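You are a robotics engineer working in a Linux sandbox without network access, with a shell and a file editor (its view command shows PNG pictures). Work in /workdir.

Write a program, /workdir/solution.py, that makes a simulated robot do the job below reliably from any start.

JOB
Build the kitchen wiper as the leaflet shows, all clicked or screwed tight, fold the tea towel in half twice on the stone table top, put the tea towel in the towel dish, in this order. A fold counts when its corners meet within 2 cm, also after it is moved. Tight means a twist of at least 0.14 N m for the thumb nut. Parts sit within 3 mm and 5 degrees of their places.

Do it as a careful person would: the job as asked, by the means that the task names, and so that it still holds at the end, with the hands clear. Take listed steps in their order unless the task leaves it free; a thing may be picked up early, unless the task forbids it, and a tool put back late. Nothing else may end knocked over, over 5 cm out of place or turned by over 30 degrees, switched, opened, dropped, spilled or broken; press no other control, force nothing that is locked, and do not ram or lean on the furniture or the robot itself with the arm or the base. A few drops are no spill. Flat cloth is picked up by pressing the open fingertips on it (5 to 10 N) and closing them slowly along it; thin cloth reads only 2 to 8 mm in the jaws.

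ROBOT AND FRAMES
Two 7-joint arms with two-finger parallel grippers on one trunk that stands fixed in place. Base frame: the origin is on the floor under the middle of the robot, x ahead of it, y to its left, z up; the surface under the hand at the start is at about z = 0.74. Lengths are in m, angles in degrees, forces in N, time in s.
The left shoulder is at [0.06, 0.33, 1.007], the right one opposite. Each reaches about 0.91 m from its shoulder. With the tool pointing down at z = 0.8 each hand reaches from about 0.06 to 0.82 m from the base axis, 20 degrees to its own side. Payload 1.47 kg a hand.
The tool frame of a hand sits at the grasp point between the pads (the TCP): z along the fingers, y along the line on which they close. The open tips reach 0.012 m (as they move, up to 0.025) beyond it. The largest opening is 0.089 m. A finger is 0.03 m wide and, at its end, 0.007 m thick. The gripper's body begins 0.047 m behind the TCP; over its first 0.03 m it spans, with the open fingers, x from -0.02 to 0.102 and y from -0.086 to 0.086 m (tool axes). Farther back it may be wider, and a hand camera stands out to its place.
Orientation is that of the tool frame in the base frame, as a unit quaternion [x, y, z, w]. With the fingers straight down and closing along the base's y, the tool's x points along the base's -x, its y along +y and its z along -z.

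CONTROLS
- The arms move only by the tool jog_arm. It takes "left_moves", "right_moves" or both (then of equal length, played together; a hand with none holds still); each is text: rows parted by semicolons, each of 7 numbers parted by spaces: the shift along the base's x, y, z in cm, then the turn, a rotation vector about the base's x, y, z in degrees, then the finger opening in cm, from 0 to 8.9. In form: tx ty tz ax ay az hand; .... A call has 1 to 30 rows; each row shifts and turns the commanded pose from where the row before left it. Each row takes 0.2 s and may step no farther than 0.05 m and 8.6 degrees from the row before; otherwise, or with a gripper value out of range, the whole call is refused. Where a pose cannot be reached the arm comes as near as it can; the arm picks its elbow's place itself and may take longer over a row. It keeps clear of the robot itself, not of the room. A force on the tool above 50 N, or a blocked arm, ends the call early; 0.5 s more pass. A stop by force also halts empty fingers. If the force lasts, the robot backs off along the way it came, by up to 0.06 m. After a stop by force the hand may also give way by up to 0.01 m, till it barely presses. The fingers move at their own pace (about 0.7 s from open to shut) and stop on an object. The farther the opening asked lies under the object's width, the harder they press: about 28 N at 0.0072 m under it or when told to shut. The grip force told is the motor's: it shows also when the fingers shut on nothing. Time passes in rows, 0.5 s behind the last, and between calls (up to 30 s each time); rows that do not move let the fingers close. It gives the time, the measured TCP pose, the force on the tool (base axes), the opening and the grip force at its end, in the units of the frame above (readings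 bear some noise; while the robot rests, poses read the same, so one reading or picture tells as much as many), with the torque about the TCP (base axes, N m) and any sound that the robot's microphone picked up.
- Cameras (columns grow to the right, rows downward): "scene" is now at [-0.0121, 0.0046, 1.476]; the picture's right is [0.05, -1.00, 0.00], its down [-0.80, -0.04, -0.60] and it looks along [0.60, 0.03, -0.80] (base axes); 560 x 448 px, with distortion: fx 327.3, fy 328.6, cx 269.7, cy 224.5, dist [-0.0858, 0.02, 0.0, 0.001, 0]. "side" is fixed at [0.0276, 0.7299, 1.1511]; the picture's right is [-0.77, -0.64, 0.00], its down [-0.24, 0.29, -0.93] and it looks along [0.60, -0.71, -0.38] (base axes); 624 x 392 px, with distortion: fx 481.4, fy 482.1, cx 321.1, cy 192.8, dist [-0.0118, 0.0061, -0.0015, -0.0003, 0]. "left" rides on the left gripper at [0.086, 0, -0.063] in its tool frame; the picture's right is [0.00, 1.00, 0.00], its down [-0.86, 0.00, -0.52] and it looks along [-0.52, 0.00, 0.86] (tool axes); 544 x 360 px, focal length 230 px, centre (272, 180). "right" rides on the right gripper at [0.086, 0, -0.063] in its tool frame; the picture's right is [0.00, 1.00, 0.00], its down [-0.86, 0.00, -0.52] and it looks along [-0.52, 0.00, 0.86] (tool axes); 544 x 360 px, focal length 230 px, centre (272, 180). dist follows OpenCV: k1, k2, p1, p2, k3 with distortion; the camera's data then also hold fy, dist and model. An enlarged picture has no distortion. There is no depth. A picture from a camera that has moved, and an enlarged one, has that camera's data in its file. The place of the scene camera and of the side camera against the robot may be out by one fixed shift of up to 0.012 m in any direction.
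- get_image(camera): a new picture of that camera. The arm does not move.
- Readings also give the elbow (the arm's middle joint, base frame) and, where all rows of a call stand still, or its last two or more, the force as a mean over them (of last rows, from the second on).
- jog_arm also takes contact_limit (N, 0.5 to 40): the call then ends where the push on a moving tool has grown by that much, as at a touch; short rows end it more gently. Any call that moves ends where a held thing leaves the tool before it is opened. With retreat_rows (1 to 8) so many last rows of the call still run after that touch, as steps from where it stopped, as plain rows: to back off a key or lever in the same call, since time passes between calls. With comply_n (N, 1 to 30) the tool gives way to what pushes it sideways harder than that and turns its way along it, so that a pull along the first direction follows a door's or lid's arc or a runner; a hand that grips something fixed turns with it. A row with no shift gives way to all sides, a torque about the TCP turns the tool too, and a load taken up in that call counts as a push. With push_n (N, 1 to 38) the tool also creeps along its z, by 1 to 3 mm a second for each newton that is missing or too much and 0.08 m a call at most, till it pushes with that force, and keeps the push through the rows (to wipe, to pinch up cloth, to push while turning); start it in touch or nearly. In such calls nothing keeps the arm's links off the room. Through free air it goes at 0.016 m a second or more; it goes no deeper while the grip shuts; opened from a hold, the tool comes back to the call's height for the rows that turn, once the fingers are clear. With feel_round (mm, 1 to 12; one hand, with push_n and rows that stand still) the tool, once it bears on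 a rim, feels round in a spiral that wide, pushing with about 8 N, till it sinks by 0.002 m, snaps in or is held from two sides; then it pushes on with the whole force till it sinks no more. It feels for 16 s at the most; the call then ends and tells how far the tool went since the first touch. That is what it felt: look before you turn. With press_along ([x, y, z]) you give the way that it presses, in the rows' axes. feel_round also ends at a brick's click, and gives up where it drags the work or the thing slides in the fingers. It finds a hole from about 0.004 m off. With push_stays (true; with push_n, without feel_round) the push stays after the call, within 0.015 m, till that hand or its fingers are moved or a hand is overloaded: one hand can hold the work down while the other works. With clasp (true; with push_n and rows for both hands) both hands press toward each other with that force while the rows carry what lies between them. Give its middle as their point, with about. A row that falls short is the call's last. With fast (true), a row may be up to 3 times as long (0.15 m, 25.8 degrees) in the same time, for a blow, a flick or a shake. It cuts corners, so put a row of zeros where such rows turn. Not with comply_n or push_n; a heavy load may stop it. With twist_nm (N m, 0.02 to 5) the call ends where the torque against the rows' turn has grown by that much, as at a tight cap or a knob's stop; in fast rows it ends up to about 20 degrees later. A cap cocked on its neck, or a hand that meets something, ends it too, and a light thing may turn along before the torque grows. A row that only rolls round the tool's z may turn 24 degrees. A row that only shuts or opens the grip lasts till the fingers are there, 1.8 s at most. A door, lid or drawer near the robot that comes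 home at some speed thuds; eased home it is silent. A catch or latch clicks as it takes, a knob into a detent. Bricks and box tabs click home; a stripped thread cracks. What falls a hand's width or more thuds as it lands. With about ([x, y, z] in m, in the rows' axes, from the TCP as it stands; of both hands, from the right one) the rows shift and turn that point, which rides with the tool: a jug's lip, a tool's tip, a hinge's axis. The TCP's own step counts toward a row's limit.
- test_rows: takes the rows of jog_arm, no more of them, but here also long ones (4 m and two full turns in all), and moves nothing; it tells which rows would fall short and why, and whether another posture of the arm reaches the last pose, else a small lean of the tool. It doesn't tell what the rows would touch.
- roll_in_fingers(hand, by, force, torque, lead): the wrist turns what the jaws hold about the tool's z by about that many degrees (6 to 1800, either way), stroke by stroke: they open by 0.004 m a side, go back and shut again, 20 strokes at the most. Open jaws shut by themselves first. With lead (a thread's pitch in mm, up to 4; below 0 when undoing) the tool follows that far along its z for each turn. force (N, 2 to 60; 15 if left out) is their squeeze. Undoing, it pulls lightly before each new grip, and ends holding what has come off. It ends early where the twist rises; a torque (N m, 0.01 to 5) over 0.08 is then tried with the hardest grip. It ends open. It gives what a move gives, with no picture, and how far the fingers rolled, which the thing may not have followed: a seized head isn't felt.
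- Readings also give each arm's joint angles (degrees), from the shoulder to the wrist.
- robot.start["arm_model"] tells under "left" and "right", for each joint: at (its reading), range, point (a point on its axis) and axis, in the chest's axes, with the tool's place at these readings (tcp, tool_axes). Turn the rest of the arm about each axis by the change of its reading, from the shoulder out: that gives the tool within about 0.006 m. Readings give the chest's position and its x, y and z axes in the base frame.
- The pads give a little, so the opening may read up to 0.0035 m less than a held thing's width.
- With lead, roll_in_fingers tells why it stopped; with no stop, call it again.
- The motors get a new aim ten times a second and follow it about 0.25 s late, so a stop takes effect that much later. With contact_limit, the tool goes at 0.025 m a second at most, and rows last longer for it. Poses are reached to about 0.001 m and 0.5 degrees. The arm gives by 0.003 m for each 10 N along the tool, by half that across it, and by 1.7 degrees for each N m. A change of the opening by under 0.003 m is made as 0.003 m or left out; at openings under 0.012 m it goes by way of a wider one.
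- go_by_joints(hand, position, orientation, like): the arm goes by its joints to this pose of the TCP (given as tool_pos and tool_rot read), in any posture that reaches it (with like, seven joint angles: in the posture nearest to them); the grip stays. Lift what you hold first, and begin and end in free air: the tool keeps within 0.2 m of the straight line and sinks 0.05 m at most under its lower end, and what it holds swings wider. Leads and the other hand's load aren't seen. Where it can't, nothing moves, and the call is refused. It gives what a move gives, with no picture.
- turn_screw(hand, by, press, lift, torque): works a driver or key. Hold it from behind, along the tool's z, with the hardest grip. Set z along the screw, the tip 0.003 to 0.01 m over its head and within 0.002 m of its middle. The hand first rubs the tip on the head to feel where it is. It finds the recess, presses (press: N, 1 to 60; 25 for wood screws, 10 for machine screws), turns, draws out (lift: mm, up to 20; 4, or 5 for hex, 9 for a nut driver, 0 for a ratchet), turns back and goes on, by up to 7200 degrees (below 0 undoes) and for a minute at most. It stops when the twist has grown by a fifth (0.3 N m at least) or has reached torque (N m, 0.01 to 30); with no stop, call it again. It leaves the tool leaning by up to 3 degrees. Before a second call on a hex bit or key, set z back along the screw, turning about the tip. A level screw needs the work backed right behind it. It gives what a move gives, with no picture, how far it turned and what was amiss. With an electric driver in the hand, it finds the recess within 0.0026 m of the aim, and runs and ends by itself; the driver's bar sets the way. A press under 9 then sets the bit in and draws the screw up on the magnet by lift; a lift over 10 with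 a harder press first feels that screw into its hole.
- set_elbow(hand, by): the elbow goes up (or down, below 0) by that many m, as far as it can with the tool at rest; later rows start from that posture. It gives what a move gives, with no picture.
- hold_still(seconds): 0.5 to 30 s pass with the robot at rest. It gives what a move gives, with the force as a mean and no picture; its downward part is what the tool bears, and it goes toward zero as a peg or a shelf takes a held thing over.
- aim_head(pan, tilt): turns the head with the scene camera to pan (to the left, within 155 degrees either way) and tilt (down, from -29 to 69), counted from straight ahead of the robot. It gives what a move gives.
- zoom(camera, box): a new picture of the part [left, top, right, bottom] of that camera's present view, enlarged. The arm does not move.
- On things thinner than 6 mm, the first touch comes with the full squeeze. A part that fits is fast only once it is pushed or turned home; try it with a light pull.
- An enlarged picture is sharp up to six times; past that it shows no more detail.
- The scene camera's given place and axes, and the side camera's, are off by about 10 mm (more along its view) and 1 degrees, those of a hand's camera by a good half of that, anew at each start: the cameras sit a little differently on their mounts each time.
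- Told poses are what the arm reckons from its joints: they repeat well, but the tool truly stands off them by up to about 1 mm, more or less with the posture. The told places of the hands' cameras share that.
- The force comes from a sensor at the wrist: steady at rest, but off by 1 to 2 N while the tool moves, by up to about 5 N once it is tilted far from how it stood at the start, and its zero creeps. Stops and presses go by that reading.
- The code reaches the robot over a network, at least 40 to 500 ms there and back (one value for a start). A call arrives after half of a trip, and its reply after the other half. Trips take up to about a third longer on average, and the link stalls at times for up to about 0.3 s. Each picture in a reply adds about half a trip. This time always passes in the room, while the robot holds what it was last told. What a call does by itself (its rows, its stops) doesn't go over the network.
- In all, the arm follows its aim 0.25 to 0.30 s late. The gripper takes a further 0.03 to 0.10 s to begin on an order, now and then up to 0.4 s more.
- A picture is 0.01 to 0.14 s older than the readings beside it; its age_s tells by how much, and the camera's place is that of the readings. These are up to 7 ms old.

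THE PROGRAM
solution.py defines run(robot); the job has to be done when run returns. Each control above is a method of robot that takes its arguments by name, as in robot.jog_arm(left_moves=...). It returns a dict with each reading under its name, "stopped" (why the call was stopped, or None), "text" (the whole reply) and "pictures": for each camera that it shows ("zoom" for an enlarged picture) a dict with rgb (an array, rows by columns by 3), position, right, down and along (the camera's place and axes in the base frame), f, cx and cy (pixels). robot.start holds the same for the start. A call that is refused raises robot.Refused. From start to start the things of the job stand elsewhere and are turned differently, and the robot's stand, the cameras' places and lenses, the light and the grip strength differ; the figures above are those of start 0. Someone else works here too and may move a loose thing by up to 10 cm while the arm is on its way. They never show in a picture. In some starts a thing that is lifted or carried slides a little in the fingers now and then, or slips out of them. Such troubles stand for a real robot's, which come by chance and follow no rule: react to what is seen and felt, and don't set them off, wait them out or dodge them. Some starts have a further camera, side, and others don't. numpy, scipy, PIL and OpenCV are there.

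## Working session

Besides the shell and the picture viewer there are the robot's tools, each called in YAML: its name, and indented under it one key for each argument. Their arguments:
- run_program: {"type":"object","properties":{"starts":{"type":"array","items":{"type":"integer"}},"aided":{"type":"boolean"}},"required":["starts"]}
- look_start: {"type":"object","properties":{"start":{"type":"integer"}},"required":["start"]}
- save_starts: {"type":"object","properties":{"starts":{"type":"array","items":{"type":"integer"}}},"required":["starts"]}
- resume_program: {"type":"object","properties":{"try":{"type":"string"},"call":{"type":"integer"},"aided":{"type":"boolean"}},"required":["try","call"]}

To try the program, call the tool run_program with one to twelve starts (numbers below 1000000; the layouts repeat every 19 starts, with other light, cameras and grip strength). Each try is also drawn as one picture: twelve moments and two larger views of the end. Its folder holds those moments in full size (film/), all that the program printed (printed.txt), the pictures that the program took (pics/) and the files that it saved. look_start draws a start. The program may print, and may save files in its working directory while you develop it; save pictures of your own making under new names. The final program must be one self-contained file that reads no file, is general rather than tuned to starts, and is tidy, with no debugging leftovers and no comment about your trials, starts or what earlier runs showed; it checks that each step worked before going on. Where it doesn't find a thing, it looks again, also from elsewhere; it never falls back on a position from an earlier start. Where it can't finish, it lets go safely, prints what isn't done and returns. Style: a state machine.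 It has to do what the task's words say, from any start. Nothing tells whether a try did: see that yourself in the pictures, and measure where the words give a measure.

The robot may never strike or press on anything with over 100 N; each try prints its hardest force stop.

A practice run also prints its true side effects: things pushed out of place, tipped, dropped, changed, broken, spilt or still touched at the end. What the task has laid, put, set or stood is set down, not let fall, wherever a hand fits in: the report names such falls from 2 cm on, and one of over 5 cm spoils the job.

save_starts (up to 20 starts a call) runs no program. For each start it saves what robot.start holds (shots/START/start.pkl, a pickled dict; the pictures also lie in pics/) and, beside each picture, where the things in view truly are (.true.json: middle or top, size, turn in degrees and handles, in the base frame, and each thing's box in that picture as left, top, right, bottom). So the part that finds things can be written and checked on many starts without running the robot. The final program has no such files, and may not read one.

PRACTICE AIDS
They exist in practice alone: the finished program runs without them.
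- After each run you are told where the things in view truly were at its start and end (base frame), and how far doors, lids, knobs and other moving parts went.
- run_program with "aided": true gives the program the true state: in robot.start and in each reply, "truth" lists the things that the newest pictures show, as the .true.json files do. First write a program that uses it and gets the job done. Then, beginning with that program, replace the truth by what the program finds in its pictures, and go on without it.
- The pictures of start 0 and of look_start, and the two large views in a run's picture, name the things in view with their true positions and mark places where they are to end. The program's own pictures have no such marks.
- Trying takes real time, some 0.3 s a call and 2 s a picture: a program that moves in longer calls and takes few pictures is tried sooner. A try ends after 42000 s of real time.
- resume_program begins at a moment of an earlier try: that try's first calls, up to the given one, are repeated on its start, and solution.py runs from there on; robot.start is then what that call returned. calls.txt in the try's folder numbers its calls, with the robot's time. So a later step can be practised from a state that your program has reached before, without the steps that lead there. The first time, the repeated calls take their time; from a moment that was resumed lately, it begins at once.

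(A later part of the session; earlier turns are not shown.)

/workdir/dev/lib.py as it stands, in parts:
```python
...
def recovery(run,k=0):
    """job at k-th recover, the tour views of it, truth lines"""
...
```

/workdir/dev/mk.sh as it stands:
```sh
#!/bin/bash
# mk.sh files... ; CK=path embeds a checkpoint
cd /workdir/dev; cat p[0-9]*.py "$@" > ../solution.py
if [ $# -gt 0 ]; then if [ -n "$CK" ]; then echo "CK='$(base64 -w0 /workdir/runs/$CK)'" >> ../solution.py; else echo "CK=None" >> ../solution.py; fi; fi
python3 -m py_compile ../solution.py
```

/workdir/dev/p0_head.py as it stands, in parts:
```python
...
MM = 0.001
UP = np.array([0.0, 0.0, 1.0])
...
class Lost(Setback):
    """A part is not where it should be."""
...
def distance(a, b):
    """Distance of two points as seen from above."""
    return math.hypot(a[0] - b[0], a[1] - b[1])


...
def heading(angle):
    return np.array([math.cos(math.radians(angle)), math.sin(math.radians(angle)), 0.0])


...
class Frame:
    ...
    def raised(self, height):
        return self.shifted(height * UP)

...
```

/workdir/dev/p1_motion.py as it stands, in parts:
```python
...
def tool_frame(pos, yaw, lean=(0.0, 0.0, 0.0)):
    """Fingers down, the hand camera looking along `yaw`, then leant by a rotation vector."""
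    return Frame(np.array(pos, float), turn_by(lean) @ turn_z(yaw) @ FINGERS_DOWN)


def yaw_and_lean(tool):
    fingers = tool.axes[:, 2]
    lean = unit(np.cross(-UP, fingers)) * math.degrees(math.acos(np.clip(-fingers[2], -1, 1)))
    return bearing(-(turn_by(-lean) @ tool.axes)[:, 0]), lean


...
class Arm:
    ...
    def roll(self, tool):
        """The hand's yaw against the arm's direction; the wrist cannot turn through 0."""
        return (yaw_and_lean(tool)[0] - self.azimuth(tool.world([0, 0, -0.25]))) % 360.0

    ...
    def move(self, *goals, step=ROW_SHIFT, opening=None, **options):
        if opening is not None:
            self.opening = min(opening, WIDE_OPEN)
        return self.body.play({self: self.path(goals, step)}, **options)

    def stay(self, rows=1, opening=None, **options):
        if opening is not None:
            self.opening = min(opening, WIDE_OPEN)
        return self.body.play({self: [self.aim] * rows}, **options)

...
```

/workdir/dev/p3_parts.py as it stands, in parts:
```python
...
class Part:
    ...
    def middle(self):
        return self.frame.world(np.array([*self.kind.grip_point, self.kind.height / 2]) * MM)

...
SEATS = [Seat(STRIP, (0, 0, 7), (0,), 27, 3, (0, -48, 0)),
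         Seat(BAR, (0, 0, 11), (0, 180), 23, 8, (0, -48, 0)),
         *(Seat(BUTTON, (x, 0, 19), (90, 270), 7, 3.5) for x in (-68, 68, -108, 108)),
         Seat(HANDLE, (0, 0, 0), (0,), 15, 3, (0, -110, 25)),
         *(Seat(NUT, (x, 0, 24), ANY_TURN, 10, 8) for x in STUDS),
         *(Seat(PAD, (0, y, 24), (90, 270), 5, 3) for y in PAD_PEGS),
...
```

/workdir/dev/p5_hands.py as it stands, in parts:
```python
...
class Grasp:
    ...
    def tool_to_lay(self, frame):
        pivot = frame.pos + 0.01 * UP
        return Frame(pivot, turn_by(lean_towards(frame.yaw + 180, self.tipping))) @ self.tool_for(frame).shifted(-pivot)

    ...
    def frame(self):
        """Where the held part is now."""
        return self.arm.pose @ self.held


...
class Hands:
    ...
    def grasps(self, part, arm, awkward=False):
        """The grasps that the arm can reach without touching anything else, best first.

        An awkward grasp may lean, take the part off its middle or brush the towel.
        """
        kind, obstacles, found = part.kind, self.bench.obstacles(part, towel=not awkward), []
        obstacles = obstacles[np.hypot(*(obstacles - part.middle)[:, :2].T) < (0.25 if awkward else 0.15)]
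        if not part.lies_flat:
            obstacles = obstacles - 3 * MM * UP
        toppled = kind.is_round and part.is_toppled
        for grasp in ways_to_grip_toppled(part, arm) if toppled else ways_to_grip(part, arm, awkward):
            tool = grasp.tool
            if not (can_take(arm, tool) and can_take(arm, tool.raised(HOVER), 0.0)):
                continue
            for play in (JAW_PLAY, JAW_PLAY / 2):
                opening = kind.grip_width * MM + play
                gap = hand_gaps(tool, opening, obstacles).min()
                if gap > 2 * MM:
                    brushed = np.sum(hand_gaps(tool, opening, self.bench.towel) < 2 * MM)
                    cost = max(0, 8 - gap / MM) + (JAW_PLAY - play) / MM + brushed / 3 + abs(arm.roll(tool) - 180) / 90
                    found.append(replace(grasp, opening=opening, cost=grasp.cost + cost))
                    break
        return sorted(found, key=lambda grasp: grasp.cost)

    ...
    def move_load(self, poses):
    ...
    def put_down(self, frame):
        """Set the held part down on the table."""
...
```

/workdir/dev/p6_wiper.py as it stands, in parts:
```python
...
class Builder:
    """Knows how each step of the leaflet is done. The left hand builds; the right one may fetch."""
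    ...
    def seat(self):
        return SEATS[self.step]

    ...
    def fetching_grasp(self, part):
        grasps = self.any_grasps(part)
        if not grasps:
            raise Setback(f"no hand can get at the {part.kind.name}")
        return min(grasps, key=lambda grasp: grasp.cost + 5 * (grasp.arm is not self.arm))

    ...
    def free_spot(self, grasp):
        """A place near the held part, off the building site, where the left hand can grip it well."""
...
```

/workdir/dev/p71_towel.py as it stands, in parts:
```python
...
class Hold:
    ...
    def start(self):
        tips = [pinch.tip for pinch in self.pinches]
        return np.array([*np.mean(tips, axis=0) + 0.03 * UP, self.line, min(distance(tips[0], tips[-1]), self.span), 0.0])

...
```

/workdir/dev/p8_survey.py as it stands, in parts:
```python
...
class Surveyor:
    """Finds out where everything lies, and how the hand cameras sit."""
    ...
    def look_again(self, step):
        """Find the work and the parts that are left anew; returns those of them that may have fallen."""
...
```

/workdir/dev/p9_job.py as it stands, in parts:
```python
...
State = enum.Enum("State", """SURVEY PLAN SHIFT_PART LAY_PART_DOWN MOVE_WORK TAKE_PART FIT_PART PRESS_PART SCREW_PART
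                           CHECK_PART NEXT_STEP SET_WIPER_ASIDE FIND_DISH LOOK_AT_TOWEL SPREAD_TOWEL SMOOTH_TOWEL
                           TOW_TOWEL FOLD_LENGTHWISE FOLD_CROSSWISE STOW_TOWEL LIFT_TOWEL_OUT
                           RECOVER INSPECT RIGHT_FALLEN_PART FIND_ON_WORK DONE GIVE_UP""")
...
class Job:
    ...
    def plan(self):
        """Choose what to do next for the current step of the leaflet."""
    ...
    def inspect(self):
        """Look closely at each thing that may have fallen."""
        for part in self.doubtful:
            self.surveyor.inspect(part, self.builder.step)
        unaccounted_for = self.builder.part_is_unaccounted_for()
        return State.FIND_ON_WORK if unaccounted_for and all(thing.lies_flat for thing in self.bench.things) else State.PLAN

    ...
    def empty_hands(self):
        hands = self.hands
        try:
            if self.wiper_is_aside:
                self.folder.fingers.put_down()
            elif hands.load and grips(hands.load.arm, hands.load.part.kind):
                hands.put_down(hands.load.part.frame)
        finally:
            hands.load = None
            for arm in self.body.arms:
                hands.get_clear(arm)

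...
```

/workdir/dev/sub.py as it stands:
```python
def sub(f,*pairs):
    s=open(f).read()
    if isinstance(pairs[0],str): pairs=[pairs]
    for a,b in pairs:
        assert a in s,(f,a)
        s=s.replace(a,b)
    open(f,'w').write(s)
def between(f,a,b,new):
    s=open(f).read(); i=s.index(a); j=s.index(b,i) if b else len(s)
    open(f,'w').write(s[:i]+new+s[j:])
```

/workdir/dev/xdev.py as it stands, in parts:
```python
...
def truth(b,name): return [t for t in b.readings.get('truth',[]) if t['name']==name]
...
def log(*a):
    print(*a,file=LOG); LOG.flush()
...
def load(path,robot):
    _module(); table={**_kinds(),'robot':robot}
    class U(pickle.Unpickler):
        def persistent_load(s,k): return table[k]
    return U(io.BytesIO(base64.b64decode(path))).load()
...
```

```bash
cd /workdir/dev; cat > /tmp/e.py <<'EOF'
from sub import *
sub('p5_hands.py','''cost=grasp.cost + cost))
                    break
''','''cost=grasp.cost + cost))
''')
sub('p9_job.py','''                hands.put_down(hands.load.part.frame)''','''                hands.load.tipping = 0.0
                hands.put_down(hands.load.part.frame)''')
EOF
PYTHONPATH=. python3 /tmp/e.py
cat > t_st1.py <<'EOF'
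from lib import *
import multiprocessing as mp, time, io, contextlib, traceback
def one(r):
  o=io.StringIO()
  with contextlib.redirect_stdout(o):
   try:
    job,V,T=recovery(r); step=job.builder.step; b=job.bench; H=job.hands
    H.handled=H.load.part if H.load else None; H.load=None; job.plans=0
    H.tour=lambda arm,l: V[:12] if arm.side=='left' else V[12:]
    t=time.time(); d=job.surveyor.look_again(step)
    print(r,step,len(V),'parts',len(b.parts),'/',len(SEATS)-step,'t%.0f'%(time.time()-t),'doubt',[(p.kind.name,p.middle.round(4),p.lies_flat) for p in d])
    job.builder.site=None; job.doubtful=[]; s=job.inspect(); print('  ->',s)
    if s is State.PLAN:
        s=job.plan(); print('  ->',s,job.part.kind.name)
        g=job.builder.fetching_grasp(job.part); print('  grasp',g.arm.side,g.tool.pos,yaw_and_lean(g.tool),g.cost,g.tipping)
        if s is State.RIGHT_FALLEN_PART:
            job.body.readings[g.arm.side+'_tool_pos']=g.tool.pos; job.body.readings[g.arm.side+'_tool_rot']=Rotation.from_matrix(g.tool.axes).as_quat()
            g.part.frame=g.frame; t=time.time(); f=job.builder.free_spot(g); print('  spot',f.pos,f.yaw,g.arm.roll(g.tool_to_lay(f)),'t%.0f'%(time.time()-t))
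   except Exception: print(r,traceback.format_exc()[-600:])
  return o.getvalue()
with mp.Pool(6) as p:
    for r in p.map(one,['069_start71','070_start87','067_start10','070_start89','067_start33','069_start66','069_start72','070_start93','070_start79','070_start80']): print(r,end='')
EOF
python3 t_st1.py
```

```text
069_start71 8 12 parts 4 / 4 t15 doubt [('thumb nut', array([0.4715, 0.299 , 0.746 ]), np.True_)]
  -> State.PLAN
site 1.04 [0.435 0.445 0.74 ] -90 from [0.4361 0.4255 0.74  ] -83
  -> State.MOVE_WORK wiper
  grasp left [0.5552 0.4397 0.7682] (-173.17995488624595, array([ 0., -0.,  0.])) 0.06316979396583489 0.0
070_start87 8 21 parts 4 / 4 t40 doubt [('thumb nut', array([0.35  , 0.0433, 0.746 ]), np.True_), ('wiper', array([ 0.3632, -0.0444,  0.75  ]), np.True_)]
  -> State.PLAN
site 0.0 [0.4025 0.069  0.74  ] 161 from [0.4025 0.069  0.74  ] 161
  -> State.TAKE_PART thumb nut
  grasp left [0.3422 0.0388 0.7656] (-150.0, array([ 0., -0.,  0.])) 12.978936595053872 0.0
  refit grip pad 0.66 0.58 [0.5852 0.1231 0.7461] [0.455  0.0167 0.8903]
  refit grip pad 0.0 0.0 [0.     0.     0.0049] [0. 0. 1.]
067_start10 1 21 parts 10 / 11 t73 doubt [('clamp bar', array([0.5593, 0.1007, 0.744 ]), np.True_), ('grip pad', array([0.5852, 0.1231, 0.7461]), np.False_), ('wiper', array([0.5184, 0.0986, 0.7455]), np.True_)]
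  -> State.PLAN
site 1.14 [0.398 0.07  0.74 ] -90 from [0.5184 0.0986 0.74  ] -85
  -> State.RIGHT_FALLEN_PART grip pad
  grasp left [0.5946 0.1234 0.7685] (-179.94307051672277, array([-0.9943, 27.0678,  0.    ])) 6.247531028181745 0.0
  spot [0.638 0.13  0.74 ] -165.19494307183535 213.98906130123336 t2
070_start89 0 12 parts 12 / 12 t39 doubt [('rubber strip', array([0.4858, 0.0624, 0.742 ]), np.True_)]
  -> State.PLAN
site 1.2 [0.5356 0.0941 0.74  ] -96 from [0.5356 0.0941 0.74  ] -96
  -> State.TAKE_PART rubber strip
  grasp left [0.4858 0.0624 0.7698] (110.77369708040264, array([ 0., -0.,  0.])) 0.4118693103461788 0.0
067_start33 1 12 parts 11 / 11 t25 doubt [('clamp bar', array([0.6513, 0.2526, 0.744 ]), np.True_)]
  -> State.PLAN
site 1.01 [0.435 0.43  0.74 ] -90 from [0.4339 0.4303 0.74  ] -86
  -> State.MOVE_WORK wiper
  grasp left [0.4339 0.4303 0.7828] (-175.87892098989553, array([ 0., -0.,  0.])) 0.12107169117834328 0.0
069_start66 1 12 parts 11 / 11 t29 doubt [('clamp bar', array([ 0.6764, -0.1447,  0.744 ]), np.True_)]
  -> State.PLAN
site 0.0 [0.463  0.2639 0.74  ] -75 from [0.463  0.2639 0.74  ] -75
  -> State.TAKE_PART clamp bar
  grasp right [ 0.6764 -0.1447  0.7654] (-165.03687494086566, array([ 0., -0.,  0.])) 0.019770783773851185 0.0
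069_start72 8 12 parts 4 / 4 t16 doubt [('thumb nut', array([0.5811, 0.4433, 0.746 ]), np.True_)]
  -> State.PLAN
site 0.11 [0.4602 0.1417 0.74  ] -87 from [0.4602 0.1417 0.74  ] -87
  -> State.TAKE_PART thumb nut
  grasp left [0.5811 0.4433 0.7656] (-170.0, array([ 0., -0.,  0.])) 0.02513509246625271 0.0
070_start93 8 12 parts 4 / 4 t16 doubt [('thumb nut', array([0.7281, 0.2818, 0.746 ]), np.True_)]
  -> State.PLAN
site 0.05 [0.5415 0.1598 0.74  ] 16 from [0.5415 0.1598 0.74  ] 16
  -> State.TAKE_PART thumb nut
  grasp left [0.7281 0.2818 0.7656] (180.0, array([ 0., -0.,  0.])) 0.04585224155256892 0.0
070_start79 0 12 parts 12 / 12 t30 doubt [('rubber strip', array([0.3961, 0.1779, 0.742 ]), np.True_)]
  -> State.PLAN
site 1.01 [0.4215 0.115  0.74  ] -90 from [0.4215 0.115  0.74  ] 90
  -> State.TAKE_PART rubber strip
  grasp left [0.3962 0.2491 0.772 ] (89.91405885585344, array([-10.   ,   0.015,   0.   ])) 17.176137074625384 0.0
070_start80 0 12 parts 12 / 12 t28 doubt [('rubber strip', array([0.4765, 0.0418, 0.742 ]), np.True_)]
  -> State.PLAN
site 1.21 [0.527 0.175 0.74 ] -45 from [0.5584 0.113  0.74  ] 97
  -> State.MOVE_WORK wiper head
  grasp left [0.5584 0.113  0.7738] (-172.5332690735851, array([ 0., -0.,  0.])) 0.3442833197890931 0.0
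```

```bash
cd /workdir/dev; cp xo.py xo_lift.py; cat > xo.py <<'EOF'
SHOTS=False; DRAW=False; STOP=['find_dish',0,False]; FIRST=None; TMAX=1300
INJ={}; RNG=[None]
def variant(robot):
    r=RNG[0]=np.random.default_rng(int(abs(robot.start['left_tool_pos'][0]*1e4+robot.start['right_tool_pos'][1]*1e6)))
    INJ[int(r.choice([0,1]))]='offset'; INJ[int(r.choice([2,3,4,5]))]=r.choice(['offset','topple'])
    if r.random()<0.5: INJ[6]='offset'
    INJ[7]=r.choice(['offset','topple']); 
    if r.random()<0.4: INJ[8]='screw'
    if r.random()<0.5: INJ[9]='offset'
    else: INJ[11]=r.choice(['offset','topple'])
    log('INJECT PLAN',INJ)
_ins=Builder.insert
def _insert(self,frame):
    if INJ.get(self.step)=='offset':
        del INJ[self.step]; r=RNG[0]; a=self.arm; k=self.seat.kind; y,l=yaw_and_lean(a.aim)
        d=heading(r.uniform(0,360))*r.uniform(0,0.012); t=0 if k.is_round else r.uniform(-15,15)
        log('INJECT offset',k.name,d,t)
        a.move(tool_frame(a.aim.pos+d-0.003*UP,y+t,l)); o=a.opening; a.stay(opening=k.grip_width*MM+0.013); a.move(a.aim.raised(0.05)); a.stay(opening=o)
        self.hands.move_load([a.aim])
    return _ins(self,frame)
Builder.insert=_insert
_bring=Builder.bring
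def _b(self):
    if INJ.get(self.step)=='topple':
        del INJ[self.step]; g=self.hands.load; g.tipping=68; log('INJECT topple',g.part.kind.name)
        self.hands.put_down(self.free_spot(g)); raise Lost('injected topple')
    return _bring(self)
Builder.bring=_b
_stroke=Builder.stroke; NS=[0]
def _s(self,*a):
    r=_stroke(self,*a)
    if INJ.get(self.step)=='screw': del INJ[self.step]; log('INJECT screw'); raise Lost('injected screw')
    return r
Builder.stroke=_s
_insp=Surveyor.inspect
def _i(self,part,step):
    _insp(self,part,step); b=self.hands.body
    log('  INSPECTED',part.kind.name,part.lies_flat,(part.middle*1000).round(1),'tilt',round(math.degrees(math.acos(min(1,part.frame.axes[2,2])))),'true',[(np.round(np.array(x['centre'])*1000).tolist(),x['tilt']) for x in truth(b,'wiper head' if part is self.bench.work else part.kind.name) if distance(x['centre'],part.middle)<(0.03 if part.kind.is_round else 0.15)])
Surveyor.inspect=_i
EOF
python3 t_fake.py | tail -1; ./mk.sh xdev.py xj.py xo.py; cat sumry.sh
```

```text
127
#!/bin/bash
# sumry.sh run : one block per start
for d in $(ls -d /workdir/runs/$1_start* | sort -t t -k3 -n); do echo "== $(basename $d): $(grep -o ' t[0-9.]*' $d/log.txt | tail -1) $(tail -1 $d/printed.txt | cut -c1-${2:-90})"
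awk '/^STATE/{s=$2;n=$3; if(s~/spread|smooth|fold|even|stow/)printf "%s ",substr(s,1,6)} /^SETBACK/{printf "\n   !%s(%s) %s\n",s,n,substr($0,9,70)} /^LAY landed/{printf "[%s] ",$4} /^RESULT seen/{match($0,/open [0-9.]*/);printf "%s ",substr($0,RSTART+6,3)} END{print ""}' $d/log.txt | grep -v '^$'; done
```

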